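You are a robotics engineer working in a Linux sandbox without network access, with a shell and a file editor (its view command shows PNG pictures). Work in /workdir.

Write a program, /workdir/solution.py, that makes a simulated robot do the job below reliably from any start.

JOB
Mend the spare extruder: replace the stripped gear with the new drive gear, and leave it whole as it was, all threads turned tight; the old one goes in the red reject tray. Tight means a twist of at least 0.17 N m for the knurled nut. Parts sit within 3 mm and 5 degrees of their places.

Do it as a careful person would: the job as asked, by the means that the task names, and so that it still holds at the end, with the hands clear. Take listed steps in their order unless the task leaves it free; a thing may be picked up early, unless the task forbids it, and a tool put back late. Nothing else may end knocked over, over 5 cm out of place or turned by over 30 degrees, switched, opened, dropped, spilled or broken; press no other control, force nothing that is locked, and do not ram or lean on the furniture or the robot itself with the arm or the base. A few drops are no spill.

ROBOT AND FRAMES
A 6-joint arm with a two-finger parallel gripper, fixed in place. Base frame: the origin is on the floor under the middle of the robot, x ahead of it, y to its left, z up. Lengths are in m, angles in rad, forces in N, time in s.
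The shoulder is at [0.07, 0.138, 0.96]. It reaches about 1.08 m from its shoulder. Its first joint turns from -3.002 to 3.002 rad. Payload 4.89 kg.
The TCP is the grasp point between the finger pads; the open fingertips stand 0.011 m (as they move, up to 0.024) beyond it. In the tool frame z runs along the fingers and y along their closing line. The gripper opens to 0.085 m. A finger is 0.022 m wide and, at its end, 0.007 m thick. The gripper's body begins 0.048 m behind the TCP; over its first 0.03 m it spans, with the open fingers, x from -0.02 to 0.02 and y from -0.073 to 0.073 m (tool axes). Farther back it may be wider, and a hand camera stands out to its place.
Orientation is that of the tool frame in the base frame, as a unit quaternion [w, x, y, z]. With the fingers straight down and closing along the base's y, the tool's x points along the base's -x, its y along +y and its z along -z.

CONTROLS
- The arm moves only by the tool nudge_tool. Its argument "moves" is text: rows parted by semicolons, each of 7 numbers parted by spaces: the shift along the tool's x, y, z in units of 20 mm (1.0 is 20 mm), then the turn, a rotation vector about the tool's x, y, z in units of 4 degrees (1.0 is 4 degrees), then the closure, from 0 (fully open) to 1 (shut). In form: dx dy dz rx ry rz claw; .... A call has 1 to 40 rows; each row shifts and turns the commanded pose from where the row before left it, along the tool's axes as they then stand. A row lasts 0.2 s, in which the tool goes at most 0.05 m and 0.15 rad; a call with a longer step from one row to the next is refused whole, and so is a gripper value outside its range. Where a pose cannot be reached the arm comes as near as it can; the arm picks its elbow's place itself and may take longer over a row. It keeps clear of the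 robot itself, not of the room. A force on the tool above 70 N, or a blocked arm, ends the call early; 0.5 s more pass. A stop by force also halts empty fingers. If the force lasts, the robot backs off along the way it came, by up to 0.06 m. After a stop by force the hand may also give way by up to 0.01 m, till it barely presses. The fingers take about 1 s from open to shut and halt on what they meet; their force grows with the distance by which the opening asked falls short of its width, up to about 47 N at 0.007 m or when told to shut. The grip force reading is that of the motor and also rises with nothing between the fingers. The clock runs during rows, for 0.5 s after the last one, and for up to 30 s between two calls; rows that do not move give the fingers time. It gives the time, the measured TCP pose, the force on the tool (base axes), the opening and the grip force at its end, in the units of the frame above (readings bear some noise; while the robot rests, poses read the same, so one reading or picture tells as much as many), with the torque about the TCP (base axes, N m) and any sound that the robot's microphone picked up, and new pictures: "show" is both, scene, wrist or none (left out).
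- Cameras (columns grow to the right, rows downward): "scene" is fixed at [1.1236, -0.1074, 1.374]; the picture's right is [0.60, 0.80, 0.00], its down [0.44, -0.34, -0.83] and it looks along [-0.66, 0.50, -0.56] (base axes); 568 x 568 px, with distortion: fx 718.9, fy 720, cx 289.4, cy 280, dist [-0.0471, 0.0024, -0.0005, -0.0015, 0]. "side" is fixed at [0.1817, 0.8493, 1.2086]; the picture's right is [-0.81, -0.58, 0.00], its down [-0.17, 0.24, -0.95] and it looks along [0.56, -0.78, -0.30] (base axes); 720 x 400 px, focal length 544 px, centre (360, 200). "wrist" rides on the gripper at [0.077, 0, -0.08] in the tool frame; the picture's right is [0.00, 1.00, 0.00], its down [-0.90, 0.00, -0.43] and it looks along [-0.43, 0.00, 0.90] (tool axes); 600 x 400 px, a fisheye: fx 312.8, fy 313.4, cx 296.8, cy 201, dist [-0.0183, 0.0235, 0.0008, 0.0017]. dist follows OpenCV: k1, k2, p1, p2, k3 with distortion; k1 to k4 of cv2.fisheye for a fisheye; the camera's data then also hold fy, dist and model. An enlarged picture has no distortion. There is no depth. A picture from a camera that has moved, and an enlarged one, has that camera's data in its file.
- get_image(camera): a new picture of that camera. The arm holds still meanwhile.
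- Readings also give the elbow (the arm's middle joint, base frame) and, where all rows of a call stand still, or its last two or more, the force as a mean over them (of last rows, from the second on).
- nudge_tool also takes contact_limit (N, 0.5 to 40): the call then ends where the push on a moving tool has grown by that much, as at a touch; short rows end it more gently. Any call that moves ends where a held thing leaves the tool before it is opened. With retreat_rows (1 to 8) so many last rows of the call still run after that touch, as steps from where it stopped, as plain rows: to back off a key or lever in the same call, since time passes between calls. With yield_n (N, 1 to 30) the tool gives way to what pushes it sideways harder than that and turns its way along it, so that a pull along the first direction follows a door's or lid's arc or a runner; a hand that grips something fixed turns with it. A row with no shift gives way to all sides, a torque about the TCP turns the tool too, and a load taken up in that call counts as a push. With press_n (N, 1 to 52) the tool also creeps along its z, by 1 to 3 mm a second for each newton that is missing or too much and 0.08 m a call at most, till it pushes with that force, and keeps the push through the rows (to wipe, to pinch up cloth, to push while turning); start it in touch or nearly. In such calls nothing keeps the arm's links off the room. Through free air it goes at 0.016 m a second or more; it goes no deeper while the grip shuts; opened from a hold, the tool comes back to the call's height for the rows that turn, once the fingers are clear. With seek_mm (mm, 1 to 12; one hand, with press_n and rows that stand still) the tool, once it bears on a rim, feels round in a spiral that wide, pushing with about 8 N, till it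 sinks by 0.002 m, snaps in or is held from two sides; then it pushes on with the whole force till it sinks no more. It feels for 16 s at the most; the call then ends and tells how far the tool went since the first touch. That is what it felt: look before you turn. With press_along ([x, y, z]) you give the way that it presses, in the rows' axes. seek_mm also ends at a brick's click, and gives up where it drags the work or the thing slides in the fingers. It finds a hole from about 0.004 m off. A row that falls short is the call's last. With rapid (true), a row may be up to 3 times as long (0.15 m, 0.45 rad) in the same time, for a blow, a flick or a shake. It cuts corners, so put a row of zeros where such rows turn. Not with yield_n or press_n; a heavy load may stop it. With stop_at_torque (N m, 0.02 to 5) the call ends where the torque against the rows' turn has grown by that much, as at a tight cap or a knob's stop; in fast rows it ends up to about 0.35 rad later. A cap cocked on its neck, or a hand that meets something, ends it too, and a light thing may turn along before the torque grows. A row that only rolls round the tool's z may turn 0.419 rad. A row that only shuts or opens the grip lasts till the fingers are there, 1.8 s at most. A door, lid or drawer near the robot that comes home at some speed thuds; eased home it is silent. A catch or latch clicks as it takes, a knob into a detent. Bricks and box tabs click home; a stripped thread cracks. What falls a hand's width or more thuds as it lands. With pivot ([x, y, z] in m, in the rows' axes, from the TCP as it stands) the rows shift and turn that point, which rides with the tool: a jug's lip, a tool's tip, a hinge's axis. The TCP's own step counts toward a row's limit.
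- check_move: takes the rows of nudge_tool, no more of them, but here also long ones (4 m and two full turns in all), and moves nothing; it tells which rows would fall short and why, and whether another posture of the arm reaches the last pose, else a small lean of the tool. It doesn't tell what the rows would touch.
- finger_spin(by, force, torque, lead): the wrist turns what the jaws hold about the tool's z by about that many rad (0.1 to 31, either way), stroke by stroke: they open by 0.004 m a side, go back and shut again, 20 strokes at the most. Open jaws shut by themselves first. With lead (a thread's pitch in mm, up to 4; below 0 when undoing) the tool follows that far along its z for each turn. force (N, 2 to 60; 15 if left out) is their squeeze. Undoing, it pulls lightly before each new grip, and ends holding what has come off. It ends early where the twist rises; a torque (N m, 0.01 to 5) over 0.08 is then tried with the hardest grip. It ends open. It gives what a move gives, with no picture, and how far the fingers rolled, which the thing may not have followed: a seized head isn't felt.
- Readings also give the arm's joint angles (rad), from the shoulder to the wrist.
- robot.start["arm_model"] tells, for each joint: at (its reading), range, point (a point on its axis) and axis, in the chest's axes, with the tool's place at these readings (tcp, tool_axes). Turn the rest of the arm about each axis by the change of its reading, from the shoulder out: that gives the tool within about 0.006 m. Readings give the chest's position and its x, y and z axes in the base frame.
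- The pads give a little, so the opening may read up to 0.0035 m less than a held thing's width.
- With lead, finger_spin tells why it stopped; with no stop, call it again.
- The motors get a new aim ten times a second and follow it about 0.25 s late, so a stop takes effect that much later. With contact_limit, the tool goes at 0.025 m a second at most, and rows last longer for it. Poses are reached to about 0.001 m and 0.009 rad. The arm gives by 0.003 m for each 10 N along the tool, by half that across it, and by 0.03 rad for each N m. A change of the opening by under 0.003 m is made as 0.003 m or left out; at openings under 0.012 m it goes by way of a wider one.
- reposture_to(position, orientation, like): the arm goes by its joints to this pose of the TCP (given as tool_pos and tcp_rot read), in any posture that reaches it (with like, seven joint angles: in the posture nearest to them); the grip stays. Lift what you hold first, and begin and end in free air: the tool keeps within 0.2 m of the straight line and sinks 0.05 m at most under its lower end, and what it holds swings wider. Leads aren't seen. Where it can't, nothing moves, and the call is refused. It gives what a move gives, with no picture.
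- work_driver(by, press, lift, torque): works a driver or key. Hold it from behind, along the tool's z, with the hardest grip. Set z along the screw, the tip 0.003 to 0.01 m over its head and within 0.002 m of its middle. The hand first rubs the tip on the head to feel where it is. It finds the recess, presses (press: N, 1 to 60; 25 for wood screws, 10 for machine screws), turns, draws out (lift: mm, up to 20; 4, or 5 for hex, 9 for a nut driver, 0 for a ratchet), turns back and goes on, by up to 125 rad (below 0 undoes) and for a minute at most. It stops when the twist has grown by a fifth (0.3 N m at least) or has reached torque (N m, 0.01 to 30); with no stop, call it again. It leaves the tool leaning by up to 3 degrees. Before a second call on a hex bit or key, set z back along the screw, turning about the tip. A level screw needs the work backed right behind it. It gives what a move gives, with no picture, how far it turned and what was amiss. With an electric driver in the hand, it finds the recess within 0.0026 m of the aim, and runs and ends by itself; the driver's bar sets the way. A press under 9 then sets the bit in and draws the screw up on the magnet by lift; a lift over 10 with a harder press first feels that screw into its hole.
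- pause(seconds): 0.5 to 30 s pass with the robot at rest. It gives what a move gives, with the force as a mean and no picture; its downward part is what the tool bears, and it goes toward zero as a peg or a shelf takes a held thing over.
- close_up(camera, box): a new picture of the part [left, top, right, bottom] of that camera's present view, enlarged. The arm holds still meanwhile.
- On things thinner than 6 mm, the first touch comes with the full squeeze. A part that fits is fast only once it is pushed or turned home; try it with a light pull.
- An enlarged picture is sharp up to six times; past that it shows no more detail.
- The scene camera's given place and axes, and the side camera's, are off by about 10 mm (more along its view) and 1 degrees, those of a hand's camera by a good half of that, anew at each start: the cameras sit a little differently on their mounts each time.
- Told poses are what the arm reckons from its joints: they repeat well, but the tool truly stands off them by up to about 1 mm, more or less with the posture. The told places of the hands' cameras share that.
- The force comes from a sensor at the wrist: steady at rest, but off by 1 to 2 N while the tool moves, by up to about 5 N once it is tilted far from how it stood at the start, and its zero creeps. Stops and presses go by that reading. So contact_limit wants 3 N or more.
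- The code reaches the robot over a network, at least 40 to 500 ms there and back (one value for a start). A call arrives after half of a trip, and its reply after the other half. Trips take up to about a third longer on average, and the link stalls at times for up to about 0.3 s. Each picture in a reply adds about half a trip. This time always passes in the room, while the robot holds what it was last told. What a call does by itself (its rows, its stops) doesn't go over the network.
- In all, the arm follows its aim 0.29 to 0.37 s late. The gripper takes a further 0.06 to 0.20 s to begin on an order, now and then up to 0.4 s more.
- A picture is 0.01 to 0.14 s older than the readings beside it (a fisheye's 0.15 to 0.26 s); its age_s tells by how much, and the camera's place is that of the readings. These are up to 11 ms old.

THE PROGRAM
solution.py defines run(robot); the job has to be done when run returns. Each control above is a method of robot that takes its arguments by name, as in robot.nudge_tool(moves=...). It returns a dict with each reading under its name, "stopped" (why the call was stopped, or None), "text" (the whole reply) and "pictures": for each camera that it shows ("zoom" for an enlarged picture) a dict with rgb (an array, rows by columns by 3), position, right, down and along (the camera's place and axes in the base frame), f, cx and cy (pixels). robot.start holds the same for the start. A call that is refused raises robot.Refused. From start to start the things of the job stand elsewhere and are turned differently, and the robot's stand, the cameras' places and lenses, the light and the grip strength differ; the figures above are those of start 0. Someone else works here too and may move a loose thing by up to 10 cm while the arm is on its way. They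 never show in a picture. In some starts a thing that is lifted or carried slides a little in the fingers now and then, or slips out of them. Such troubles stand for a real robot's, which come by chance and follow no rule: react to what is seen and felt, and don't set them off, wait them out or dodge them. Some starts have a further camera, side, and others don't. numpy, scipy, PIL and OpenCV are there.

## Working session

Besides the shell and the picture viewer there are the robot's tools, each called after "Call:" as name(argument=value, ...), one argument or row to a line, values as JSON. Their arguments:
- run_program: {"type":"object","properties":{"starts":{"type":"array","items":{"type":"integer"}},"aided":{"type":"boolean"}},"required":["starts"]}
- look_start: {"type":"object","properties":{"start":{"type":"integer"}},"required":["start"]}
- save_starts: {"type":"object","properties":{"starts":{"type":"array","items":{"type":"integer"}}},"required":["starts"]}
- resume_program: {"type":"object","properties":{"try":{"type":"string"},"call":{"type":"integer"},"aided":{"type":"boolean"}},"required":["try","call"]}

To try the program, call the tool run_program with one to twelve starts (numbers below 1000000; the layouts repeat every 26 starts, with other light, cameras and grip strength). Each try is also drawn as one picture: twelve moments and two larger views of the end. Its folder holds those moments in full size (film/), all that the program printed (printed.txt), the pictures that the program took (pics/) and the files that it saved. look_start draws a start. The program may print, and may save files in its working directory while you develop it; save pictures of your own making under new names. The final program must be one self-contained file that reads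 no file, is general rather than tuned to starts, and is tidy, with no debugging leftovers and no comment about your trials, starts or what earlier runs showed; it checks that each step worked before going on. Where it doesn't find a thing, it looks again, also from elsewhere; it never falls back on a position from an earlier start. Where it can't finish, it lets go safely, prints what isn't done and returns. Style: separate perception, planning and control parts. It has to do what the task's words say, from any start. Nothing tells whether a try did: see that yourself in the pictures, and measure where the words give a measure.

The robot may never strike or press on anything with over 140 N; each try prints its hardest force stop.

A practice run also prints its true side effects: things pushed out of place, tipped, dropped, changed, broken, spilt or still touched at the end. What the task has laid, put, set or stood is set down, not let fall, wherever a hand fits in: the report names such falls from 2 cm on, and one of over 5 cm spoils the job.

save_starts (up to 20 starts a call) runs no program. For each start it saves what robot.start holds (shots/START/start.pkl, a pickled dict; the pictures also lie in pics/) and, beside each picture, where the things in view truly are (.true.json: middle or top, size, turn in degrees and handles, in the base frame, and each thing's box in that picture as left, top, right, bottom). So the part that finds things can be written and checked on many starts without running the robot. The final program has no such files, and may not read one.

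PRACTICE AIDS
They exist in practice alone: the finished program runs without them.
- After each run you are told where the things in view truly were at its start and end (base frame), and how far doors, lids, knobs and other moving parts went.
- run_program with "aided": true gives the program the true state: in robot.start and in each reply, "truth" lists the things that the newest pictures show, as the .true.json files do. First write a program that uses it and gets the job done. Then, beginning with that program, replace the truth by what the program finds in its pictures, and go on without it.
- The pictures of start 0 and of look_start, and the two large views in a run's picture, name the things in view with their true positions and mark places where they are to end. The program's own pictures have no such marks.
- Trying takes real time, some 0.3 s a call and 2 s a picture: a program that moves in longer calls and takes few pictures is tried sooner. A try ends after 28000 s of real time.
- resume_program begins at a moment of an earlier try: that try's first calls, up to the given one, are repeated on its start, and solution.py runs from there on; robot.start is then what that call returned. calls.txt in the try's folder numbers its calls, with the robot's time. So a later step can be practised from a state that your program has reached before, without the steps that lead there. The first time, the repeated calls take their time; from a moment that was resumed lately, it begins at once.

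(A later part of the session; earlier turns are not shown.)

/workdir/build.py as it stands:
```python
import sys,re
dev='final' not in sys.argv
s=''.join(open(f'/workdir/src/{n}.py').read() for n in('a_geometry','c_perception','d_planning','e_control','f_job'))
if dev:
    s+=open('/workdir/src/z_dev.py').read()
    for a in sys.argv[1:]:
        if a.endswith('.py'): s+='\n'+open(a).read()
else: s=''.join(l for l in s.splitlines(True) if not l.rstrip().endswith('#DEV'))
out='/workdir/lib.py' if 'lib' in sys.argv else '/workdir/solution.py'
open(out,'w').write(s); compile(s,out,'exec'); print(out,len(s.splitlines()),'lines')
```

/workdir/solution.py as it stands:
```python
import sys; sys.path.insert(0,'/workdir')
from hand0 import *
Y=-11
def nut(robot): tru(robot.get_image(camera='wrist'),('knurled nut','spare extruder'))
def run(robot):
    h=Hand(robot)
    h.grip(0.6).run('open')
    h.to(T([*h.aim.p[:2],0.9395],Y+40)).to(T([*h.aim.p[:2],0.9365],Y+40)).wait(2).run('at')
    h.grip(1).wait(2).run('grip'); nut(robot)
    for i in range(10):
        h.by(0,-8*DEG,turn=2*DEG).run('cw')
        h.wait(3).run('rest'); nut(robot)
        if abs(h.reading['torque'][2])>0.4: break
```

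```bash
cd /workdir && cat src/f_job.py
```

```text
# ======================================================================================
# The job
# ======================================================================================

USUAL_BENCH_HEIGHT = 0.8        # only to aim the first look; the real height is measured
TIGHT = 0.19                    # N m, with a margin for the sensor's noise
NUT_WIDTH, NUT_OPENING = 24 * MM, 31 * MM
THREAD_LENGTH = 6.5 * MM
TRIES = 7


class Job:
    def __init__(self, robot):
        self.robot, self.hand = robot, Hand(robot)
        self.camera = Camera(robot, self.hand)

        def on_frame(seat, tip, x=0):
            return {"seat": level(np.array([x, 0, seat]) * MM), "pin": (tip - seat) * MM}

        self.frame = Part("extruder", FRAME, "teal")
        self.tray = Part("reject tray", TRAY, "red")
        self.cover = Part("gear cover", COVER, "yellow", **on_frame(COVER_SEAT, STUD_TIP))
        self.old_gear = Part("stripped gear", replace(GEAR, scrap=True), **on_frame(GEAR_SEAT, SHAFT_TIP))
        self.new_gear = Part("new drive gear", GEAR, "orange", **on_frame(GEAR_SEAT, SHAFT_TIP))
        self.nuts = [Part(f"{which} knurled nut", NUT, **on_frame(NUT_SEAT, STUD_TIP, x))
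                     for which, x in (("first", -STUD_X), ("second", STUD_X))]
        self.parts = [self.frame, self.tray, self.cover, self.old_gear, self.new_gear, *self.nuts]
        self.room, self.overview, self.slid = None, [], np.zeros(3)

    def steps(self):
        return [
            ("find the extruder", self.measure),
            *((f"find the {part.name}", self.find, part) for part in (self.tray, self.new_gear)),
            ("bring the extruder within reach", self.bring_near),
            *((f"take off the {part.name}", self.take_off, part) for part in (*self.nuts, self.cover)),
            ("put the stripped gear in the reject tray", self.discard),
            *((f"fit the {part.name}", self.mount, part) for part in (self.new_gear, self.cover)),
            *((f"fit and tighten the {nut.name}", self.fasten, nut) for nut in self.nuts),
            ("slide the extruder back to its place", self.put_back),
        ]

    def run(self):
        steps = self.steps()
        while steps and self.insist(*steps[0]):
            steps.pop(0)
        self.withdraw()
        print("Not done: " + "; ".join(step[0] for step in steps) if steps else "The extruder is mended.")

    def insist(self, name, step, *arguments):
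        """Do a step; after a mishap, tidy up and do it again from how things then are."""
        say('==', name)  #DEV
        for attempt in range(TRIES):
            try:
                if attempt:
                    self.recover()
                step(*arguments)
                return True
            except Trouble as trouble:
                print(f"While trying to {name}: {trouble}")
                if isinstance(trouble, Dropped):
                    self.lose_load()
        return False

    # ---- mishaps

    def lose_load(self):
        hand = self.hand
        if hand.load:
            hand.load.hint = (hand.measured.pose @ hand.hold).p
        hand.load = None

    def recover(self):
        """Get the hand empty and into free air."""
        hand = self.hand
        if hand.load and hand.opening < 0.01:
            self.lose_load()
        if not hand.load:
            hand.jaws(max(hand.opening + JAW_PLAY * (hand.claw == 1), 0.03)).wait(5).run()
        hand.feel(backed_off(hand.aim).drawn_in(), 15, 5 * MM)
        if hand.load:
            self.lay_aside(hand.load)

    def withdraw(self):
        """Leave nothing in the hand, and the hand well above the work."""
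        for _ in range(2):
            try:
                if self.hand.load:
                    self.recover()
            except Trouble as trouble:
                print(f"While letting go: {trouble}")
        try:
            if self.hand.load:
                self.hand.feel(self.hand.aim.shifted(-UP * 0.2), 4, 3 * MM)
                self.let_go()
            if self.room:
                self.hand.jaws(max(self.hand.opening, 0.03))
                above = self.hand.aim.p * [1, 1, 0] + UP * (self.room.bench.z + 0.28)
                self.travel(Aim(above, bearing(above)).drawn_in())
        except Trouble as trouble:
            print(f"While withdrawing: {trouble}")

    # ---- what is where

    def offset(self, part):
        """A part's pose relative to its seat."""
        return (self.frame.pose @ part.seat).inv @ part.pose

    def on_pin(self, part):
        if not (part.seat and part.pose and self.frame.pose):
            return False
        offset = self.offset(part)
        return norm(offset.p[:2]) < 3 * MM and -2 * MM < offset.p[2] < part.pin and offset.tilt < 12 * DEG

    def seated(self, part):
        return self.on_pin(part) and self.offset(part).p[2] < 1.5 * MM and self.offset(part).tilt < 3 * DEG

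    @property
    def riders(self):
        return [part for part in self.parts if self.on_pin(part)]

    def note(self, part, pose):
        """Take a new pose for a part, the same way round as before; the frame takes its riders along."""
        if part.pose and not part.kind.round and pose.R[:, 0] @ part.pose.R[:, 0] < 0:
            pose = pose @ level(yaw=np.pi)
        for rider in self.riders if part is self.frame else ():
            rider.pose = pose @ part.pose.inv @ rider.pose
        part.pose = pose
        part.hint = part.middle

    def appearance(self, part):
        """What to match in the pictures for a part, and the things that may hide it."""
        riders = self.riders if part is self.frame else []
        shape = part.shape.carrying([(rider.shape, part.pose.inv @ rider.pose) for rider in riders])
        others = [(other.shape, other.pose) for other in self.room.placed if other not in (part, *riders)]
        return replace(part.kind, shape=shape), others

    # ---- looking

    def travel(self, goal, opening=None):
        hand = self.hand
        if opening:
            hand.jaws(opening).run()
        hand.aim = hand.measured
        hand.follow(plan_path(hand.aim, goal, hand.points, self.room), 0.02 if hand.load else 0.03)

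    def look_at(self, point, radius, distance=0.07, yaw=None, unlike=None):
        opening = None if self.hand.load else FULL_OPENING
        points = self.hand.points if self.hand.load else hand_points(FULL_OPENING)
        yaw = self.hand.aim.yaw if yaw is None else yaw
        self.travel(plan_view(point, distance + 0.04 * bool(self.hand.load), yaw, points, self.room, unlike), opening)
        return self.camera.close(point, radius)

    def look_around(self, centre):
        views = []
        for aim in survey_aims(centre):
            if self.room:
                self.travel(aim)
            else:
                self.hand.follow([aim], 0.04)
            views.append(self.camera.wide())
        return views

    def survey(self):
        """Find the extruder from afar and map the bench around it."""
        views = [View(picture, level()) for picture in self.robot.start["pictures"].values()]
        guesses = [patch.centre for patch in filter(None, (spot_extruder(v, USUAL_BENCH_HEIGHT) for v in views))]
        guesses = [np.mean(guesses, 0)] if guesses else []
        guesses += [0.85 * heading(turn * DEG) + UP * (USUAL_BENCH_HEIGHT + NUT_SEAT * MM) for turn in (20, -20, 60)]
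        for guess in guesses:
            bench = guess - UP * (NUT_SEAT * MM - 0.02)
            self.overview = self.look_around(bench)
            sightings = list(filter(None, (spot_extruder(view, bench[2]) for view in self.overview)))
            if len(sightings) >= 3:
                centre = triangulate(sightings) - UP * NUT_SEAT * MM
                self.room = Room(Bench(self.overview, centre), self.parts)
                return level(centre, np.angle(sum(np.exp(2j * patch.yaw) for patch in sightings)) / 2)
        raise Trouble("the extruder is nowhere in sight")

    def assume_closed(self, frame):
        self.frame.pose = None
        self.note(self.frame, frame)
        for part in (self.old_gear, self.cover, *self.nuts):
            self.note(part, frame @ part.seat)
        self.room.bench.explain(self.frame)

    def measure(self):
        """Measure the extruder's pose together with how the hand's camera really sits."""
        self.camera.mount = level()
        self.assume_closed(self.survey())
        target, views = self.cover.middle, []
        for turn, aside in ((-125, 0), (-45, -0.035), (45, 0.035), (125, 0)):
            station = target + aside * np.cross(UP, outward(target))
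            aim = plan_view(station, 0.07, bearing(target) + turn * DEG, self.hand.points, self.room)
            self.travel(aim, FULL_OPENING)
            views.append(self.camera.close(self.frame.middle, 0.105))
        patch = next(filter(None, (spot_extruder(view, self.room.bench.z) for view in views[1:])), None)
        if patch is None:
            raise Trouble("the extruder is not where it was seen")
        frame, mount = calibrate(views, patch)
        say('  calibrated', np.round(frame.p, 4), '%.2f' % (frame.yaw / DEG), np.round(rotvec(mount.R) / DEG, 2), np.round(mount.p / MM, 2), [round(float(score(FRAME.shape, frame, [v], assembly(frame))), 2) for v in views])  #DEV
        if score(FRAME.shape, frame, views, assembly(frame)) < SEEN:
            raise Trouble("the pictures of the extruder do not agree")
        self.assume_closed(frame)
        rise = self.touch_top(min(self.nuts, key=lambda nut: norm(nut.pose.p)))
        mount = mount.shifted(views[0].told.R.T @ UP * rise)
        frame, self.camera.mount = fit(FRAME.shape, frame.shifted(UP * rise), views, SLIDING, (2, 1.5, 1, 1),
                                       assembly(frame), mount, FREE)
        say('  touched', '%.2f' % (rise / MM), np.round(frame.p, 4), '%.2f' % (frame.yaw / DEG), np.round(rotvec(self.camera.mount.R) / DEG, 2), np.round(self.camera.mount.p / MM, 2))  #DEV
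        self.assume_closed(frame)
        self.room.bench.z = frame.p[2]
        for view in self.overview:
            view.remount(self.camera.mount)

    def touch_top(self, nut):
        """How much higher a nut's top is felt to be than it was seen."""
        aim = Aim(nut.pose.p + UP * (NUT_HEIGHT * MM + finger_reach(0)), self.hand.aim.yaw)
        self.travel(aim.shifted(UP * 0.016), MM / 100)
        if not self.hand.feel(aim.shifted(-UP * 0.016), 4, 1.5 * MM):
            raise Trouble("the nut is not where it was seen")
        rise = self.hand.measured.p[2] - aim.p[2]
        self.hand.by(UP * 0.02).run()
        return rise

    def confirm(self, part):
        """Check from where the hand stands that a part is still in its place, and refine its pose."""
        view = self.camera.close(part.middle, part.shape.radius + 0.008)
        kind, others = self.appearance(part)
        pose, quality = track(kind, part.pose, [view], others)
        say('  confirm', part.name, np.round((pose.p - part.pose.p) / MM, 1), '%.2f' % quality, truth=(part, pose, view, others))  #DEV
        if quality < SEEN or not has_colour(part, pose, view):
            return False
        self.note(part, pose)
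        return True

    def leads(self, part):
        """Places where a part may be, the likeliest first, each with a yaw; looks about as needed."""
        if part.pose:
            yield part.middle, part.pose.yaw
        if part.hint is None:
            yield from sightings(part, self.overview, self.frame.middle, self.room)
        near = self.frame.middle if part.hint is None else part.hint
        for turn in (0, 90):
            self.look_at(near * [1, 1, 0] + UP * self.room.bench.z, 0.2, 0.2, bearing(near) + turn * DEG - 45 * DEG)
            yield from sightings(part, [self.camera.wide()], near, self.room)
        yield from sightings(part, self.look_around(self.frame.pose.p), near, self.room)

    def find(self, part):
        """Measure a part's full pose from two sides, searching for it if need be."""
        kind, others = self.appearance(part)
        radius = part.shape.radius + 0.02
        for point, yaw in self.leads(part):
            distance = 0.05 + 0.4 * part.shape.radius
            views = [self.look_at(point, radius, distance)]
            views.append(self.look_at(point, radius, distance, unlike=self.hand.aim))
            pose, quality = locate(kind, point, yaw, views, others)
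            say('  find', part.name, np.round(point, 3), np.round(pose.p, 4), 'tilt %.1f' % (pose.tilt / DEG), '%.2f' % quality, truth=(part, pose, views[1], others))  #DEV
            taken = any(other is not part and other.shape is part.shape and norm(other.pose.p - pose.p) < 0.01
                        for other in self.room.placed)
            if quality >= SEEN and has_colour(part, pose, views[0]) and not taken:
                self.note(part, pose if kind.jaws else level([*pose.p[:2], self.room.bench.z], pose.yaw))
                self.room.bench.explain(part)
                return
        if part is not self.frame:
            part.pose = None
        raise Trouble(f"the {part.name} was not found")

    def check_hold(self):
        """See how the held part really sits in the fingers."""
        hand, part = self.hand, self.hand.load
        expected = hand.measured.pose @ hand.hold
        view = self.camera.close(expected(part.shape.middle), part.shape.radius + 0.01, of_load=True)
        pose, quality = locate_in_hand(part.kind, expected, view)
        say('  hold', part.name, '%.2f' % quality, truth=(part, pose, view, ()))  #DEV
        if quality >= SEEN:
            hand.hold = view.tool.inv @ pose
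        return quality >= SEEN

    # ---- picking and placing

    def hover_over(self, part, plan):
        """Go to where the plan says for a part, till the part is seen to be still in its place."""
        for _ in range(3):
            if not part.pose:
                self.find(part)
            result = plan()
            if self.confirm(part):
                return result
            self.find(part)
        raise Trouble(f"the {part.name} does not stay where it is seen")

    def take_load(self, part):
        hand = self.hand
        hold = hand.measured.pose.inv @ part.pose
        hand.load, hand.hold, part.pose = part, hold, None

    def pick(self, part):
        def approach():
            grasp, aim = plan_grasp(part, self.room, self.hand.aim.yaw)
            self.travel(backed_off(aim), grasp.opening)
            return grasp

        hand, grasp = self.hand, self.hover_over(part, approach)
        aim = Aim.of(squared(part) @ grasp.hold.inv)
        say('  grasp', part.name, 'w', grasp.width, 'cost %.2f' % grasp.cost, 'lean %.0f' % (norm(aim.lean) / DEG), 'yaw %.0f' % (aim.yaw / DEG))  #DEV
        lift = 0.012 + (part.pin - self.offset(part).p[2] if self.on_pin(part) else 0.004)
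        try:
            if hand.feel(aim, 8, 4 * MM):
                raise Trouble(f"the fingers met something at the {part.name}")
            hand.squeeze(grasp.width)
            self.take_load(part)
            hand.hold = hand.hold.shifted(EY * (grasp.hold.p - hand.hold.p))
            if hand.feel(hand.aim.shifted(UP * lift), 12, 4 * MM):
                self.let_go()
                raise Trouble(f"the {part.name} is stuck")
        finally:
            part.pose = None

    def let_go(self):
        """Open the fingers on a part that has been set down, and draw them back."""
        hand, part = self.hand, self.hand.load
        pose = hand.measured.pose @ hand.hold
        hand.ease().jaws(hand.opening + JAW_PLAY).wait(1).run()
        hand.load = None
        self.note(part, pose)
        hand.to(backed_off(hand.aim), 0.01).wait().run()

    def lay_down(self, part, goals, base=None):
        """Set the held part down on one of the places that `goals(attitude)` offers; gives its height there."""
        hand = self.hand

        def plan(rise):
            _, attitude, fall = best_attitude(part.kind, hand.hold, hand.opening)
            places = [(cost, pose.shifted(UP * fall)) for cost, pose in goals(attitude)]
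            return plan_placing(part, hand.hold, places, rise, hand.opening + JAW_PLAY, self.room, hand.aim.yaw), fall

        rise = 0.045 if base else 0.022
        if base:
            self.hover_over(base, lambda: self.travel(plan(rise)[0].shifted(UP * rise)))
        else:
            self.travel(plan(rise)[0].shifted(UP * rise))
        self.check_hold()
        aim, fall = plan(rise)
        if norm(aim.p[:2] - hand.aim.p[:2]) > 0.005 or aim.angle_to(hand.aim) > 0.1:
            self.travel(aim.shifted(UP * rise))
        if not hand.feel(aim.shifted(UP * 0.004), 5, 3 * MM) and not hand.feel(aim.shifted(-UP * 0.012 * (not fall)), 4):
            return 0.0 if fall else -1.0
        return hand.measured.p[2] - aim.p[2]

    def lay_aside(self, part):
        """Set the held part down on bare bench, as upright as the grip allows."""
        hand, bench = self.hand, self.room.bench
        near = self.frame.pose(part.seat.p)
        for attempt in range(3):
            height = self.lay_down(part, lambda attitude: parking_goals(part, attitude, near, self.room))
            say('  laid', part.name, 'height %.1f' % (height / MM))  #DEV
            if -0.5 < height < 4 * MM or attempt == 2 and height > 0:
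                self.let_go()
                if not (part.pose.tilt < 5 * DEG and self.confirm(part)):
                    self.find(part)
                return
            bench.bare &= ~bench.under((hand.measured.pose @ hand.hold)(part.shape.skin), 0.02)
            hand.by(UP * 0.025).run()
        raise Trouble(f"no level place for the {part.name}")

    def over_seat(self, part, yaw):
        """Bring the held part just over its shaft or studs; gives the tool's aim for the seat."""
        hand, rise = self.hand, part.pin + 0.01

        def plan():
            seat = self.frame.pose @ part.seat
            goals = [(0, seat)] + ([] if part.kind.round else [(1, seat @ level(yaw=np.pi))])
            return plan_placing(part, hand.hold, goals, rise, hand.opening + 7 * MM, self.room, yaw)

        self.hover_over(self.frame, lambda: self.travel(plan().shifted(UP * rise)))
        if not self.check_hold():
            raise Trouble(f"the {part.name} is not seen clearly in the fingers")
        aim = plan()
        self.travel(aim.shifted(UP * rise))
        return aim

    # ---- the steps

    def parked(self, part):
        return part.pose and part.pose.tilt < 5 * DEG and abs(part.pose.p[2] - self.room.bench.z) < 2.5 * MM

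    def take_off(self, part):
        for _ in range(5):
            if not part.pose:
                self.find(part)
            if self.parked(part):
                return
            if part in self.nuts and self.on_pin(part):
                self.unscrew(part)
            else:
                self.pick(part)
            self.lay_aside(part)
        raise Trouble(f"the {part.name} does not stay upright on the bench")

    def in_tray(self, part):
        inside = self.tray.pose.inv(part.middle)
        return np.abs(inside[:2]).max() < 0.035 and inside[2] < 0.02

    def discard(self):
        gear = self.old_gear
        if not gear.pose:
            self.find(gear)
        if not self.in_tray(gear):
            self.pick(gear)
            height = self.lay_down(
                gear, lambda attitude: [(0, resting(gear, attitude, self.tray.pose(UP * TRAY_FLOOR * MM)))], self.tray)
            say('  in tray, height %.1f' % (height / MM))  #DEV
            if not -0.5 < height < 8 * MM:
                raise Trouble("the gear did not come down on the tray's floor")
            self.let_go()
            if not self.confirm(gear):
                self.find(gear)
        if not self.in_tray(gear):
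            raise Trouble("the gear is not in the tray")

    def mount(self, part):
        """Slide a part down its shaft or studs. A gear that lands tooth on tooth is turned by a little."""
        hand = self.hand
        if not part.pose:
            self.find(part)
        if self.seated(part):
            return
        self.pick(part)
        for attempt in range(5):
            if attempt == 0 or gap > part.pin - 6 * MM or not part.kind.round:
                aim = self.over_seat(part, hand.aim.yaw)
            else:
                axis = self.frame.pose.p
                hand.swing(0.4 * TOOTH_PITCH, axis).wait(1).run()
                aim = aim.turned(0.4 * TOOTH_PITCH, axis)
            hand.feel(aim.shifted(-UP * 4 * MM), 10, 2 * MM)
            gap = hand.measured.p[2] - aim.p[2]
            say('  gap %.1f' % (gap / MM))  #DEV
            if gap < 2 * MM:
                break
            meshing = part.kind.round and gap <= part.pin - 6 * MM
            hand.feel(aim.shifted(UP * (gap + 3 * MM if meshing else part.pin + 0.01)), 20, 3 * MM)
        else:
            hand.feel(aim.shifted(UP * (part.pin + 0.01)), 20, 3 * MM)
            raise Trouble(f"the {part.name} does not go home")
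        self.let_go()
        self.find(part)
        say('  offset', np.round(self.offset(part).p / MM, 1), '%.1f' % (self.offset(part).tilt / DEG))  #DEV
        if not self.seated(part):
            raise Trouble(f"the {part.name} is not on its seat")

    # ---- threads

    def grip_nut(self, axis, tips, yaw):
        """Take a new grip on the nut on this axis, with the fingertips this far above the cover.

        The open fingers are turned back higher up, over the blocks on the cover."""
        hand = self.hand
        aim = Aim(axis + UP * (tips + finger_reach(NUT_WIDTH)), yaw)
        clear = axis[2] + 0.0115 + finger_reach(NUT_OPENING) - hand.aim.p[2]
        hand.load = None
        hand.jaws(NUT_OPENING).by(UP * max(clear, 0)).roll(yaw - hand.aim.yaw).to(aim, 0.01)
        hand.squeeze(NUT_WIDTH)

    def stroke(self, axis, angle, turn, **guards):
        """Turn the gripped nut and follow its thread. Gives the axis, corrected by how the hand was drawn round."""
        hand, before = self.hand, self.hand.measured.p
        stopped = hand.by(UP * THREAD_PITCH * angle / (2 * np.pi)).roll(angle, turn).wait().run(**guards)
        if not stopped:
            axis = axis + 0.5 * ((before + hand.measured.p) / 2 - axis) * [1, 1, 0]
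        return axis, stopped

    def over_nut(self, nut, low, high):
        """Hover over a nut on its stud; gives its axis at the seat, its height and the yaw for the strokes."""
        def approach():
            yaw = across_yaw(self.frame.pose, nut.seat, low, high)
            self.travel(nut_aim(self.frame.pose, nut.seat, 0.027, yaw), NUT_OPENING)
            return yaw

        yaw = self.hover_over(nut, approach)
        height = self.offset(nut).p[2]
        return nut.pose.p - UP * height, max(height, 0), yaw

    def unscrew(self, nut):
        """Turn a nut till a light pull lifts it, and take it off the stud."""
        hand = self.hand
        axis, height, yaw = self.over_nut(nut, -165 * DEG, -15 * DEG)
        nut.pose = None
        for _ in range(20):
            self.grip_nut(axis, stroke_tips(height), yaw)
            axis, _ = self.stroke(axis, np.pi, 0.41)
            height = min(height + THREAD_PITCH / 2, THREAD_LENGTH)
            if height > THREAD_LENGTH - 1.2 * MM:
                nut.pose, before = level(axis + UP * height), hand.measured.p[2]
                self.take_load(nut)
                hand.load = None
                hand.by(UP * 2.5 * MM).wait(3).run()
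                if hand.measured.p[2] - before > 1.4 * MM:
                    hand.load = nut
                    if not hand.feel(hand.aim.shifted(UP * 0.01), 8, 2 * MM):
                        return
                    hand.load = None
                hand.by(-UP * 2.5 * MM)
        raise Trouble(f"the {nut.name} does not come off")

    def start_thread(self, nut):
        """Set the nut on its stud and give it the first half turn."""
        hand = self.hand
        self.pick(nut)
        aim = self.over_seat(nut, across_yaw(self.frame.pose, nut.seat, 15 * DEG, 165 * DEG))
        axis = self.frame.pose(nut.seat.p)
        hand.feel(aim.shifted(UP * (THREAD_LENGTH - 4 * MM)), 4)
        height = hand.measured.p[2] - aim.p[2]
        say('  nut met the stud at %.1f' % (height / MM))  #DEV
        if not THREAD_LENGTH - 2.5 * MM < height < nut.pin + 1.5 * MM:
            raise Trouble(f"the {nut.name} missed its stud")
        room_to_turn = min(np.pi, ROLL_RANGE + hand.aim.yaw - bearing(axis) - 0.35 * norm(aim.lean))
        hand.by(-UP * 1.5 * MM).swing(-room_to_turn, axis).wait().run(stop_at_torque=0.1)
        return axis, THREAD_LENGTH - THREAD_PITCH / 2

    def run_down(self, nut, axis, height):
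        """Turn the nut on till it meets the cover."""
        yaw = across_yaw(self.frame.pose, nut.seat, 15 * DEG, 165 * DEG)
        for count in range(19):
            self.grip_nut(axis, stroke_tips(height), yaw)
            if count < 3:
                self.hand.by(-UP * MM)
            axis, stopped = self.stroke(axis, -np.pi, 0.3, stop_at_torque=0.08)
            height = max(height - THREAD_PITCH / 2, 0)
            if stopped:
                say('  met the cover after', count + 1)  #DEV
                return axis
        raise Trouble(f"the {nut.name} does not take the thread")

    def tighten(self, nut, axis):
        """Twist the nut in short pushes till the wrist reads it tight."""
        hand = self.hand
        yaw = across_yaw(self.frame.pose, nut.seat, -110 * DEG, 110 * DEG) + 35 * DEG
        for turn in (2, 2, 4, 8, 12):
            self.grip_nut(axis, 3.3 * MM, yaw)
            twists_read = []
            for _ in range(8):
                hand.roll(-max(8, turn) * DEG, turn * DEG).run()
                twists_read.append(hand.reading["torque"][2])
                if len(twists_read) >= 3 and np.mean(twists_read[-3:]) >= TIGHT + 0.03:
                    break
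            say('  twists', twists_read, hand.reading['finger_force'])  #DEV
            if np.mean(twists_read[-3:]) >= TIGHT:
                return
        raise Trouble(f"the {nut.name} does not get tight")

    def fasten(self, nut):
        if not nut.pose:
            self.find(nut)
        if self.on_pin(nut):
            axis, height, _ = self.over_nut(nut, 15 * DEG, 165 * DEG)
            nut.pose = None
        else:
            axis, height = self.start_thread(nut)
        nut.hint = axis
        axis = self.run_down(nut, axis, height)
        self.tighten(nut, axis)
        self.hand.jaws(NUT_OPENING).by(UP * 0.03, 0.01).run()
        nut.pose = self.frame.pose @ nut.seat
        self.find(nut)
        say('  offset', np.round(self.offset(nut).p / MM, 1), '%.1f' % (self.offset(nut).tilt / DEG))  #DEV
        if self.on_pin(nut) and not self.seated(nut):
            self.unscrew(nut)
        if not self.seated(nut):
            raise Trouble(f"the {nut.name} did not come down on the cover")

    # ---- reach

    def slide(self, shift):
        """Slide the closed extruder over the bench by its cover."""
        hand = self.hand

        def approach():
            aim = plan_handle(self.frame.pose, shift, self.room, hand.aim.yaw)
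            self.travel(backed_off(aim), 0.042)
            return self.frame.pose.inv @ aim.pose

        aim = self.hover_over(self.frame, approach)
        aim = Aim.of(self.frame.pose @ aim)
        if hand.feel(aim, 8, 4 * MM):
            raise Trouble("the fingers met something at the cover")
        hand.squeeze(28 * MM)
        hand.feel(aim.shifted(shift + 2 * MM * unit(shift)), 25, 5 * MM)
        moved = (hand.measured.p - aim.p) * [1, 1, 0]
        hand.by((hand.measured.p - hand.aim.p) * [1, 1, 0]).jaws(0.042).by(UP * HOVER, 0.01).wait().run()
        self.slid += moved
        self.note(self.frame, self.frame.pose.shifted(moved))
        if not self.confirm(self.frame):
            self.find(self.frame)

    def bring_near(self):
        for _ in range(3):
            shift = plan_slide(self.frame, [nut.seat for nut in self.nuts], self.riders, self.room)
            say('  slide', shift)  #DEV
            if shift is None:
                return
            self.slide(shift)
        raise Trouble("the extruder does not slide")

    def put_back(self):
        if norm(self.slid) > 0.01:
            self.slide(-self.slid)
        if norm(self.slid) > 0.01:
            raise Trouble("the extruder does not slide back")


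def run(robot):
    robot = Logged(robot)  #DEV
    Job(robot).run()
```

```bash
cd /workdir && python3 build.py
```

```text
/workdir/solution.py 1892 lines
```

Call:
run_program(
  starts=[9],
  aided=true,
)

```text
start 9: the program ran to its end; ended at 1047 s after 517 calls; force stops 0; side effects: none; picture: runs/022_start9/film.png
truly, at the start (base frame, m): spare extruder middle [0.741, 0.209, 0.868], turned -47.0 degrees; motor pinion middle [0.719, 0.238, 0.889], turned -29.0 degrees; new drive gear middle [0.813, 0.406, 0.839], turned 114.0 degrees; gear cover middle [0.743, 0.211, 0.91], turned -47.0 degrees; knurled nut middle [0.703, 0.256, 0.916], turned -47.0 degrees; knurled nut middle [0.784, 0.167, 0.916], turned -47.0 degrees; stripped gear middle [0.743, 0.211, 0.89], turned -47.0 degrees; red reject tray top [0.569, 0.322, 0.824], turned -45.0 degrees; spray bottle trigger middle [0.667, 0.596, 1.0], turned to -0.0 degrees (shut 0.0, open 20.0); red reject tray middle [0.569, 0.322, 0.832], turned -45.0 degrees; alcohol spray bottle middle [0.693, 0.58, 0.932], turned -31.0 degrees; sanding block middle [0.506, 0.711, 0.835], turned 67.0 degrees; sponge middle [0.601, 0.651, 0.836]
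truly, at the end (base frame, m): 
truly, parts that move: spray bottle trigger turns from 0 (shut) to 20 (open) degrees: -0 at the start, -0 to -0 on the way, -0 at the end; lamp head turns from 0 (shut) to 60 (open) degrees: -0 at the start, -0 to -0 on the way, -0 at the end; caliper slider slides from 0 (shut) to 130 (open) mm: -0 at the start, -0 to -0 on the way, -0 at the end
 29  1013.4 [0.4041, 0.4315, 0.8647] e [-0.2 -2.  -1.1] yaw -59.7 F [0.3, 0.8, 0.7] Tz 0.01 w 0.028 33.6  
[506 1014.8]     run 3  1014.8 [0.4042, 0.4335, 0.8656] e [-0.1  0.  -0.2] yaw -59.7 F [0.1, 0.6, 0.5] Tz 0.01 w 0.028 33.8  
[507 1014.8]   in hand: firm [ 0.18 -0.2  -0.  ] 0.53 slid [ 0.01 -0.18  0.28] tip 0.1 0.54 
[507 1014.8]   hold gear cover 0.53 true-seen [ 0.7 -0.3 -9.7] tilt 180 yaw -60.0
[508 1017.5]     run 7 {'contact_limit': 5} 1017.5 [0.4044, 0.4339, 0.8547] e [-0.2  0.5  6.9] yaw -59.7 F [0.3, 0.4, 1.7] Tz 0.01 w 0.028 33.5 stopped in row 7: the force on the tool changed by as much as was asked; the commanded pose now lies on the row's line, as far along as the tool got 
[508 1017.5]   laid gear cover height 10.9 
[509 1018.9]     run 2  1018.9 [0.404, 0.4335, 0.8794] e [-0.5  0.  -0.3] yaw -59.7 F [0.5, 0.8, -0.1] Tz -0.01 w 0.028 34.1  
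While trying to fit the gear cover: no way to put the gear cover down
[510 1021.5]     run 7 {'contact_limit': 15} 1021.5 [0.4039, 0.4334, 0.9094] e [-0.6 -0.1 -0.3] yaw -59.7 F [0.6, 0.6, 0.0] Tz 0.02 w 0.028 33.8  
While trying to fit the gear cover: no way to put the gear cover down
[511 1024.1]     run 7 {'contact_limit': 15} 1024.1 [0.4038, 0.4335, 0.9394] e [-0.7  0.  -0.3] yaw -59.7 F [0.2, 0.4, -0.1] Tz 0.0 w 0.028 33.3  
While letting go: no way to put the gear cover down
[512 1026.7]     run 7 {'contact_limit': 15} 1026.7 [0.4034, 0.4339, 0.9696] e [-1.1  0.4 -0.1] yaw -59.7 F [0.5, 0.3, -0.2] Tz 0.0 w 0.028 33.5  
While letting go: no way to put the gear cover down
[513 1035.8]     run 40 {'contact_limit': 4} 1035.8 [0.4045, 0.4342, 0.8546] e [ 0.   0.7 84.9] yaw -59.7 F [0.3, 1.0, 1.8] Tz 0.02 w 0.028 33.7 stopped in row 40: the force on the tool changed by as much as was asked; the commanded pose now lies on the row's line, as far along as the tool got 
[514 1037.4]     run 3  1037.4 [0.4044, 0.4342, 0.8547] e [-0.1  0.7  0.1] yaw -59.7 F [0.2, 0.5, 0.7] Tz 0.02 w 0.038 0.0  
[515 1039.4]     run 6  1039.4 [0.4038, 0.4342, 0.8849] e [-0.7  0.7  0.3] yaw -59.7 F [-0.1, 0.9, -0.2] Tz 0.01 w 0.038 0.0  
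[516 1045.2]     run 21  1045.2 [0.4056, 0.4326, 1.0997] e [ 1.1 -0.9  0.1] yaw 37.4 F [0.2, 0.4, 0.1] Tz 0.01 w 0.038 0.0  
[517 1046.6]     run 3  1046.6 [0.4043, 0.4326, 1.0998] e [-0.2 -0.9  0.2] yaw 37.4 F [0.1, 0.9, 0.6] Tz 0.0 w 0.038 0.1  
Not done: fit the gear cover; fit and tighten the first knurled nut; fit and tighten the second knurled nut; slide the extruder back to its place
```

```bash
cd /workdir && grep -v '     run ' runs/022_start9/printed.txt | cut -c1-220
```

```text
[0 0.0] == find the extruder 
[24 39.4]   calibrated [0.743  0.2114 0.8229] 132.56 [-0.48 -0.77  0.01] [ 2.72 -4.71 -2.24] [0.65, 0.7, 0.71, 0.71] 
[28 48.6]   touched -3.32 [0.743  0.2114 0.8196] 132.58 [-0.47 -0.77 -0.03] [ 2.73 -6.07  0.75] 
[28 48.6] == find the reject tray 
[33 56.4]   find reject tray [0.57  0.322 0.831] [0.5687 0.3215 0.8199] tilt 0.4 0.70 true-seen [0.3 0.4 0.3] tilt 0 yaw -45.0
[33 56.4] == find the new drive gear 
[39 65.1]   find new drive gear [0.816 0.406 0.83 ] [0.8126 0.4061 0.8289] tilt 0.1 0.65 true-seen [ 0.4 -0.1 -0.2] tilt 0 yaw 114.0
[39 65.1] == bring the extruder within reach 
[39 65.1]   slide None 
[39 65.1] == take off the first knurled nut 
[43 73.9]   confirm first knurled nut [ 0.1 -0.1  0. ] 0.76 true-seen [ 0.4 -0.   0.4] tilt 0 yaw -47.0
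[72 171.7]   in hand: firm [-0.8   0.58  0.  ] 0.65 slid [-1.24  0.47  0.61] tip 0.8 0.66 
[72 171.7]   hold first knurled nut 0.66 true-seen [ 0.5 -0.9  1.4] tilt 0 yaw -47.0
[74 176.6]   laid first knurled nut height -0.6 
[77 180.3]   confirm first knurled nut [0.3 0.1 0. ] 0.80 true-seen [ 0.8 -0.6  1. ] tilt 0 yaw -47.0
[77 180.3] == take off the second knurled nut 
[80 189.2]   confirm second knurled nut [ 0.  -0.2  0. ] 0.78 true-seen [0.7 0.7 0.4] tilt 0 yaw -47.0
[109 287.6]   in hand: firm [-0.87  0.2   0.  ] 0.66 slid [-1.19  0.11  0.46] tip 0.9 0.68 
[109 287.6]   hold second knurled nut 0.68 true-seen [ 1.1 -0.7  1.1] tilt 0 yaw -45.0
[110 290.2]   laid second knurled nut height 6.8 
[113 293.8]   in hand: firm [-0.35 -0.18 -0.  ] 0.69 slid [-0.35 -0.18 -0.  ] tip 0.0 0.69 
[113 293.8]   hold second knurled nut 0.69 true-seen [ 0.8 -0.8  0.6] tilt 1 yaw -45.0
[115 298.8]   laid second knurled nut height -0.1 
[118 302.6]   confirm second knurled nut [ 0.4 -0.4  0. ] 0.77 true-seen [ 0.5 -0.6  0.5] tilt 0 yaw -46.0
[118 302.6] == take off the gear cover 
[122 309.3]   confirm gear cover [ 0.2 -0.6  0. ] 0.71 true-seen [-0.1  0.2  0.1] tilt 0 yaw -47.0
[122 309.3]   grasp gear cover w 0.028 cost 0.00 lean 0 yaw 133 
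[127 319.8]   in hand: firm [-0.19  0.53 -0.  ] 0.65 slid [ 0.23  0.53 -0.45] tip -0.2 0.67 
[127 319.8]   hold gear cover 0.65 true-seen [0.1 0.5 0.3] tilt 0 yaw -60.0
[129 324.8]   laid gear cover height 0.7 
[132 328.2]   confirm gear cover [ 0.1 -0.1  0. ] 0.74 true-seen [ 0.1  0.4 -0.4] tilt 0 yaw -60.0
[132 328.2] == put the stripped gear in the reject tray 
[136 334.6]   confirm stripped gear [-0.1 -0.   0. ] 0.62 true-seen [ 0.2 -0.4  0.1] tilt 0 yaw -47.0
[136 334.6]   grasp stripped gear w 0.018000000000000002 cost 0.00 lean 0 yaw 120 
[142 347.6]   confirm reject tray [ 0.1 -0.1  0. ] 0.65 true-seen [0.2 0.5 0.6] tilt 0 yaw -45.0
[143 347.6]   in hand: firm [-0.23  0.26 -0.  ] 0.46 slid [ 0.02  0.22 -0.39] tip -0.3 0.46 
[143 347.6]   hold stripped gear 0.46 true-seen [0.6 0.1 0.5] tilt 0 yaw -47.0
[145 354.3]   in tray, height -0.1 
[148 358.1]   confirm stripped gear [-0.1  0.2  0. ] 0.69 true-seen [ 0.8 -0.2  0.2] tilt 0 yaw -47.0
[148 358.1] == fit the new drive gear 
[152 365.0]   confirm new drive gear [-0. -0.  0.] 0.63 true-seen [ 0.4 -0.1 -0.2] tilt 0 yaw 114.0
[152 365.0]   grasp new drive gear w 0.018000000000000002 cost 0.00 lean 0 yaw 120 
[158 376.7]   confirm extruder [-0.3 -0.1  0. ] 0.59 true-seen [-1.7 -2.3  0.3] tilt 0 yaw -47.0
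[159 376.7]   in hand: firm [-0.24  0.72  0.  ] 0.51 slid [-0.18  0.74 -0.12] tip -0.3 0.50 
[159 376.7]   hold new drive gear 0.51 true-seen [ 0.6 -0.3  0.5] tilt 0 yaw 111.0
[161 383.1]   gap 9.1 
[164 388.6]   gap 0.6 
[172 399.9]   find new drive gear [0.743 0.211 0.89 ] [0.7429 0.2116 0.8801] tilt 0.1 0.59 true-seen [ 0.1  0.4 -0.4] tilt 0 yaw 117.0
[172 399.9]   offset [ 0.1 -0.3  0.5] 0.1 
[172 399.9] == fit the gear cover 
[176 406.3]   confirm gear cover [-0.1  0.1  0. ] 0.73 true-seen [ 0.2  0.3 -0.4] tilt 0 yaw -60.0
[176 406.3]   grasp gear cover w 0.028 cost 0.00 lean 0 yaw 120 
While trying to fit the gear cover: stopped in row 20: the held thing left the tool; the commanded pose is now the measured one
[190 432.1]   find gear cover [0.879 0.223 0.828] [0.8751 0.2229 0.8299] tilt 0.3 0.60 true-seen [ -0.1   0.1 -10.3] tilt 180 yaw -141.0
[193 437.5]   confirm gear cover [0.2 0.  0. ] 0.60 true-seen [ -0.3   0.1 -10.3] tilt 180 yaw -141.0
[193 437.5]   grasp gear cover w 0.028 cost 0.00 lean 0 yaw -141 
[199 449.9]   confirm extruder [0.2 0.2 0. ] 0.67 true-seen [-1.8 -2.5  0.3] tilt 0 yaw -47.0
[203 455.5]   find extruder [0.743 0.211 0.868] [0.7426 0.2114 0.8197] tilt 0.1 0.58 true-seen [-1.7 -2.3  0.2] tilt 0 yaw -47.0
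[230 503.4]   find extruder [0.742 0.211 0.868] [0.7424 0.2112 0.8197] tilt 0.2 0.58 true-seen [-1.6 -2.2  0.2] tilt 0 yaw -47.0
[233 509.4]   confirm extruder [0.3 0.4 0. ] 0.66 true-seen [-1.7 -2.6  0.3] tilt 0 yaw -47.0
[234 509.4]   in hand: firm [-0.46  0.42 -0.  ] 0.23 slid [ 0.66 -0.1   2.63] tip 0.1 0.53 
[234 509.4]   hold gear cover 0.53 true-seen [  0.4  -0.  -10.2] tilt 180 yaw -47.0
[236 515.1]   gap 5.5 
[239 518.7]   confirm extruder [ 0.1 -0.3  0. ] 0.68 true-seen [-1.8 -2.3  0.3] tilt 0 yaw -47.0
[240 518.7]   in hand: firm [ 0.05  0.03 -0.  ] 0.42 slid [-0.63 -0.    0.77] tip 1.5 0.55 
[240 518.7]   hold gear cover 0.55 true-seen [ 0.6  0.9 -9.7] tilt 178 yaw -47.0
[243 525.6]   gap 5.1 
[246 529.2]   confirm extruder [0.  0.2 0. ] 0.67 true-seen [-1.8 -2.5  0.3] tilt 0 yaw -47.0
[247 529.2]   in hand: firm [-0.    0.06 -0.  ] 0.52 slid [ 0.09  0.1  -0.43] tip 1.0 0.54 
[247 529.2]   hold gear cover 0.52 true-seen [ 0.3  0.8 -9.4] tilt 179 yaw -48.0
[249 534.8]   gap 5.0 
[252 538.4]   confirm extruder [ 0.  -0.3  0. ] 0.69 true-seen [-1.9 -2.3  0.3] tilt 0 yaw -47.0
[253 538.4]   in hand: firm [-0.21 -0.36 -0.  ] 0.50 slid [-0.05 -0.24 -0.54] tip 1.4 0.54 
[253 538.4]   hold gear cover 0.54 true-seen [ 0.1  0.3 -9.5] tilt 179 yaw -47.0
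[256 545.3]   gap 5.4 
[259 548.9]   confirm extruder [-0.3  0.4  0. ] 0.68 true-seen [-1.6 -2.6  0.3] tilt 0 yaw -47.0
[260 548.9]   in hand: firm [ 0.38 -0.05 -0.  ] 0.46 slid [ 0.35 -0.    0.38] tip 1.1 0.55 
[260 548.9]   hold gear cover 0.55 true-seen [ 0.2 -0.3 -8.9] tilt 179 yaw -47.0
[262 554.4]   gap 4.7 
While trying to fit the gear cover: the gear cover does not go home
[268 564.4]   in hand: firm [-0.65  0.36 -0.  ] 0.44 slid [-0.46  0.42 -0.03] tip 1.5 0.54 
[268 564.4]   hold gear cover 0.54 true-seen [-0.   0.9 -9.5] tilt 178 yaw -60.0
[269 567.1]   laid gear cover height 9.9 
[272 571.8]   in hand: firm [-0.26 -0.24 -0.  ] 0.53 slid [-0.22 -0.24 -0.03] tip -0.1 0.52 
[272 571.8]   hold gear cover 0.53 true-seen [-0.3  0.2 -9.7] tilt 180 yaw 0.0
[273 574.5]   laid gear cover height 10.1 
[277 585.9]   in hand: firm [ 0.37  0.03 -0.  ] 0.55 slid [ 0.39  0.03 -0.14] tip 0.1 0.55 
[277 585.9]   hold gear cover 0.55 true-seen [ 0.1  0.6 -9.1] tilt 180 yaw 0.0
[278 588.4]   laid gear cover height 9.9 
[281 592.2]   confirm gear cover [0.3 0.2 0. ] 0.60 true-seen [ 0.3  0.3 -9.7] tilt 180 yaw 0.0
[284 595.2]   confirm gear cover [-0.3  0.   0. ] 0.60 true-seen [ 0.5  0.2 -9.7] tilt 180 yaw 0.0
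[284 595.2]   grasp gear cover w 0.028 cost 0.00 lean 0 yaw 0 
[290 607.9]   confirm extruder [ 0.2 -0.2  0. ] 0.67 true-seen [-1.8 -2.4  0.3] tilt 0 yaw -47.0
[295 614.9]   find extruder [0.743 0.212 0.868] [0.7427 0.2114 0.8196] tilt 0.1 0.60 true-seen [-1.8 -2.4  0.3] tilt 0 yaw -47.0
[324 666.8]   find extruder [0.742 0.211 0.868] [0.7425 0.2112 0.8196] tilt 0.2 0.61 true-seen [-1.7 -2.3  0.3] tilt 0 yaw -47.0
[327 672.8]   confirm extruder [0.2 0.3 0. ] 0.66 true-seen [-1.7 -2.6  0.3] tilt 0 yaw -47.0
[328 672.8]   in hand: firm [-0.31  0.23 -0.  ] 0.21 slid [ 0.73 -0.31  3.14] tip 0.2 0.53 
[328 672.8]   hold gear cover 0.53 true-seen [ 1.  -0.4 -9.9] tilt 180 yaw -47.0
[331 679.6]   gap 6.3 
[334 683.2]   confirm extruder [-0.  -0.2  0. ] 0.66 true-seen [-1.7 -2.4  0.3] tilt 0 yaw -47.0
[335 683.2]   in hand: firm [-0.03 -0.14 -0.  ] 0.50 slid [-0.61 -0.1   0.49] tip 0.6 0.55 
[335 683.2]   hold gear cover 0.55 true-seen [-0.2  0.6 -9.3] tilt 179 yaw -47.0
[337 688.7]   gap 5.4 
[341 693.9]   confirm extruder [0.3 0.1 0. ] 0.67 true-seen [-2.  -2.5  0.3] tilt 0 yaw -47.0
[342 693.9]   in hand: firm [-0.24  0.33  0.  ] 0.51 slid [-0.27  0.35  0.03] tip 0.9 0.55 
[342 693.9]   hold gear cover 0.55 true-seen [-0.3 -0.1 -9.4] tilt 179 yaw -47.0
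[345 700.8]   gap 5.4 
[348 704.4]   confirm extruder [-0.4  0.   0. ] 0.68 true-seen [-1.5 -2.6  0.3] tilt 0 yaw -47.0
[349 704.4]   in hand: firm [ 0.1  -0.28  0.  ] 0.53 slid [ 0.14 -0.29 -0.28] tip 0.9 0.55 
[349 704.4]   hold gear cover 0.53 true-seen [-0.1  0.4 -9.9] tilt 179 yaw -47.0
[351 710.0]   gap 5.1 
[354 713.6]   confirm extruder [ 0.3 -0.1  0. ] 0.67 true-seen [-1.8 -2.5  0.3] tilt 0 yaw -47.0
[355 713.6]   in hand: firm [-0.09  0.18  0.  ] 0.44 slid [-0.06  0.19 -0.04] tip 1.5 0.53 
[355 713.6]   hold gear cover 0.53 true-seen [ 0.3  0.3 -9.1] tilt 179 yaw -48.0
[357 719.1]   gap 5.4 
While trying to fit the gear cover: the gear cover does not go home
[363 729.9]   in hand: firm [-0.2 -0.3 -0. ] 0.41 slid [-0.22 -0.17  1.51] tip 1.6 0.55 
[363 729.9]   hold gear cover 0.55 true-seen [-0.1  0.8 -9.5] tilt 179 yaw 0.0
[364 732.4]   laid gear cover height 10.1 
[367 736.8]   in hand: firm [0.09 0.88 0.  ] 0.52 slid [ 0.17  0.9  -0.31] tip -0.2 0.53 
[367 736.8]   hold gear cover 0.52 true-seen [ 0.   0.3 -9.2] tilt 180 yaw 60.0
[368 739.3]   laid gear cover height 10.4 
[372 752.8]   in hand: firm [-0.3  -0.64  0.  ] 0.53 slid [-0.25 -0.55 -0.45] tip -0.4 0.54 
[372 752.8]   hold gear cover 0.53 true-seen [ 0.3  0.4 -9.4] tilt 180 yaw -120.0
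[373 755.4]   laid gear cover height 10.4 
[376 758.8]   confirm gear cover [0.1 0.  0. ] 0.60 true-seen [  0.3   0.4 -10.2] tilt 180 yaw -120.0
[378 760.5]   confirm gear cover [-0.  -0.1  0. ] 0.59 true-seen [  0.4   0.4 -10.2] tilt 180 yaw -120.0
[378 760.5]   grasp gear cover w 0.028 cost 0.07 lean 10 yaw -120 
[384 774.9]   confirm extruder [ 0.  -0.3  0. ] 0.62 true-seen [-1.9 -2.2  0.3] tilt 0 yaw -47.0
[385 774.9]   in hand: firm [0.76 0.03 0.  ] 0.45 slid [ 0.55 -0.3   1.4 ] tip -0.3 0.54 
[385 774.9]   hold gear cover 0.54 true-seen [ 0.5  0.6 -9.8] tilt 180 yaw -47.0
[388 781.8]   gap 5.9 
[392 786.8]   confirm extruder [-0.1  0.4  0. ] 0.64 true-seen [-1.7 -2.6  0.3] tilt 0 yaw -47.0
[393 786.8]   in hand: firm [ 0.01  0.5  -0.  ] 0.51 slid [-0.08  0.46  0.37] tip 0.1 0.53 
[393 786.8]   hold gear cover 0.51 true-seen [ 0.5 -0.1 -9.7] tilt 180 yaw -47.0
[396 793.6]   gap 5.6 
[400 798.6]   confirm extruder [ 0.1 -0.1  0. ] 0.64 true-seen [-1.9 -2.5  0.3] tilt 0 yaw -47.0
[401 798.6]   in hand: firm [-0.16 -0.19  0.  ] 0.47 slid [-0.07 -0.23  0.4 ] tip 0.7 0.53 
[401 798.6]   hold gear cover 0.53 true-seen [ 0.3  0.1 -9.8] tilt 179 yaw -47.0
[403 804.2]   gap 4.5 
[406 807.8]   confirm extruder [-0.1  0.1  0. ] 0.64 true-seen [-1.8 -2.6  0.3] tilt 0 yaw -47.0
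[407 807.8]   in hand: firm [-0.52 -0.14  0.  ] 0.39 slid [ 0.09 -0.05 -0.38] tip 2.3 0.52 
[407 807.8]   hold gear cover 0.52 true-seen [ 0.2  0.4 -9.4] tilt 178 yaw -47.0
[409 813.3]   gap 4.5 
[412 816.9]   confirm extruder [ 0. -0.  0.] 0.63 true-seen [-1.8 -2.6  0.3] tilt 0 yaw -47.0
[413 816.9]   in hand: firm [ 0.02 -0.08 -0.  ] 0.30 slid [-0.22 -0.02  0.09] tip 2.8 0.52 
[413 816.9]   hold gear cover 0.52 true-seen [-0.1  0.5 -9.7] tilt 177 yaw -47.0
[416 823.7]   gap 4.2 
While trying to fit the gear cover: the gear cover does not go home
[422 838.0]   in hand: firm [ 0.04 -0.68  0.  ] 0.07 slid [-1.17  0.19 -0.16] tip 10.1 0.51 
[422 838.0]   hold gear cover 0.51 true-seen [ 0.6  2.1 -9.2] tilt 169 yaw -100.0
[426 855.0]   laid gear cover height 26.0 
[430 866.4]   in hand: firm [-0.28 -0.13 -0.  ] 0.04 slid [ 0.81 -0.64  0.99] tip -19.5 0.42 
[430 866.4]   hold gear cover 0.42 true-seen [-2.6  1.  -9.8] tilt 160 yaw 139.0
[434 885.4]   laid gear cover height 10.7 
[438 897.0]   in hand: firm [ 0.09  0.49 -0.  ] 0.49 slid [ 0.11  0.49 -0.08] tip 0.0 0.49 
[438 897.0]   hold gear cover 0.49 true-seen [-0.4 -0.1 -9.2] tilt 179 yaw 121.0
[439 899.6]   laid gear cover height 10.6 
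[442 903.4]   confirm gear cover [-0.4 -0.3  0. ] 0.60 
[445 907.8]   confirm gear cover [-0.  -0.1  0. ] 0.61 
[445 907.8]   grasp gear cover w 0.028 cost 0.03 lean 0 yaw 120 
[451 925.1]   confirm extruder [1.8 4.5 0. ] 0.00 true-seen [ 10.4 -33.1   0.3] tilt 0 yaw -28.0
[456 932.2]   find extruder [0.743 0.212 0.868] [0.7538 0.2219 0.811 ] tilt 0.6 0.10 true-seen [  0.8 -38.7   8.9] tilt 0 yaw -28.0
[467 947.9]   find extruder [0.76  0.186 0.868] [0.7563 0.1858 0.8199] tilt 0.1 0.55 true-seen [-1.4 -2.8 -0. ] tilt 0 yaw -28.0
[470 951.8]   confirm extruder [ 0.6 -0.   0. ] 0.59 true-seen [-1.9 -2.8  0.3] tilt 0 yaw -28.0
[471 951.8]   in hand: firm [ 0.69 -0.05 -0.  ] 0.54 slid [ 0.34 -0.02  0.52] tip -0.1 0.55 
[471 951.8]   hold gear cover 0.54 true-seen [ 0.2  0.3 -9.8] tilt 180 yaw -28.0
[473 957.3]   gap 6.5 
[476 961.0]   confirm extruder [ 0.  -0.1  0. ] 0.61 true-seen [-1.9 -2.7  0.3] tilt 0 yaw -28.0
[477 961.0]   in hand: firm [-0.03  0.03  0.  ] 0.53 slid [-0.36  0.05  0.45] tip -0.1 0.54 
[477 961.0]   hold gear cover 0.53 true-seen [  0.6   0.1 -10.1] tilt 180 yaw -28.0
[479 966.5]   gap 6.6 
[483 971.4]   confirm extruder [-0.1  0.2  0. ] 0.60 true-seen [-1.9 -2.9  0.3] tilt 0 yaw -28.0
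[484 971.4]   in hand: firm [-0.02  0.11 -0.  ] 0.53 slid [-0.34  0.14  0.49] tip -0.1 0.54 
[484 971.4]   hold gear cover 0.53 true-seen [ 0.3 -0.  -9.7] tilt 180 yaw -28.0
[487 978.4]   gap 6.4 
[491 983.4]   confirm extruder [-0.  -0.3  0. ] 0.61 true-seen [-1.9 -2.6  0.3] tilt 0 yaw -28.0
[492 983.4]   in hand: firm [-0.28 -0.23 -0.  ] 0.54 slid [-0.27 -0.23 -0.03] tip 0.1 0.54 
[492 983.4]   hold gear cover 0.54 true-seen [ 0.6  0.6 -9.4] tilt 180 yaw -28.0
[494 988.9]   gap 6.6 
[498 993.9]   confirm extruder [0. 0. 0.] 0.61 true-seen [-1.9 -2.6  0.3] tilt 0 yaw -28.0
[499 993.9]   in hand: firm [0.07 0.06 0.  ] 0.53 slid [-0.24  0.08  0.5 ] tip -0.0 0.54 
[499 993.9]   hold gear cover 0.53 true-seen [-0.   0.3 -9.9] tilt 180 yaw -28.0
[501 999.3]   gap 6.3 
While trying to fit the gear cover: the gear cover does not go home
[507 1014.8]   in hand: firm [ 0.18 -0.2  -0.  ] 0.53 slid [ 0.01 -0.18  0.28] tip 0.1 0.54 
[507 1014.8]   hold gear cover 0.53 true-seen [ 0.7 -0.3 -9.7] tilt 180 yaw -60.0
[508 1017.5]   laid gear cover height 10.9 
While trying to fit the gear cover: no way to put the gear cover down
While trying to fit the gear cover: no way to put the gear cover down
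While letting go: no way to put the gear cover down
While letting go: no way to put the gear cover down
Not done: fit the gear cover; fit and tighten the first knurled nut; fit and tighten the second knurled nut; slide the extruder back to its place
```

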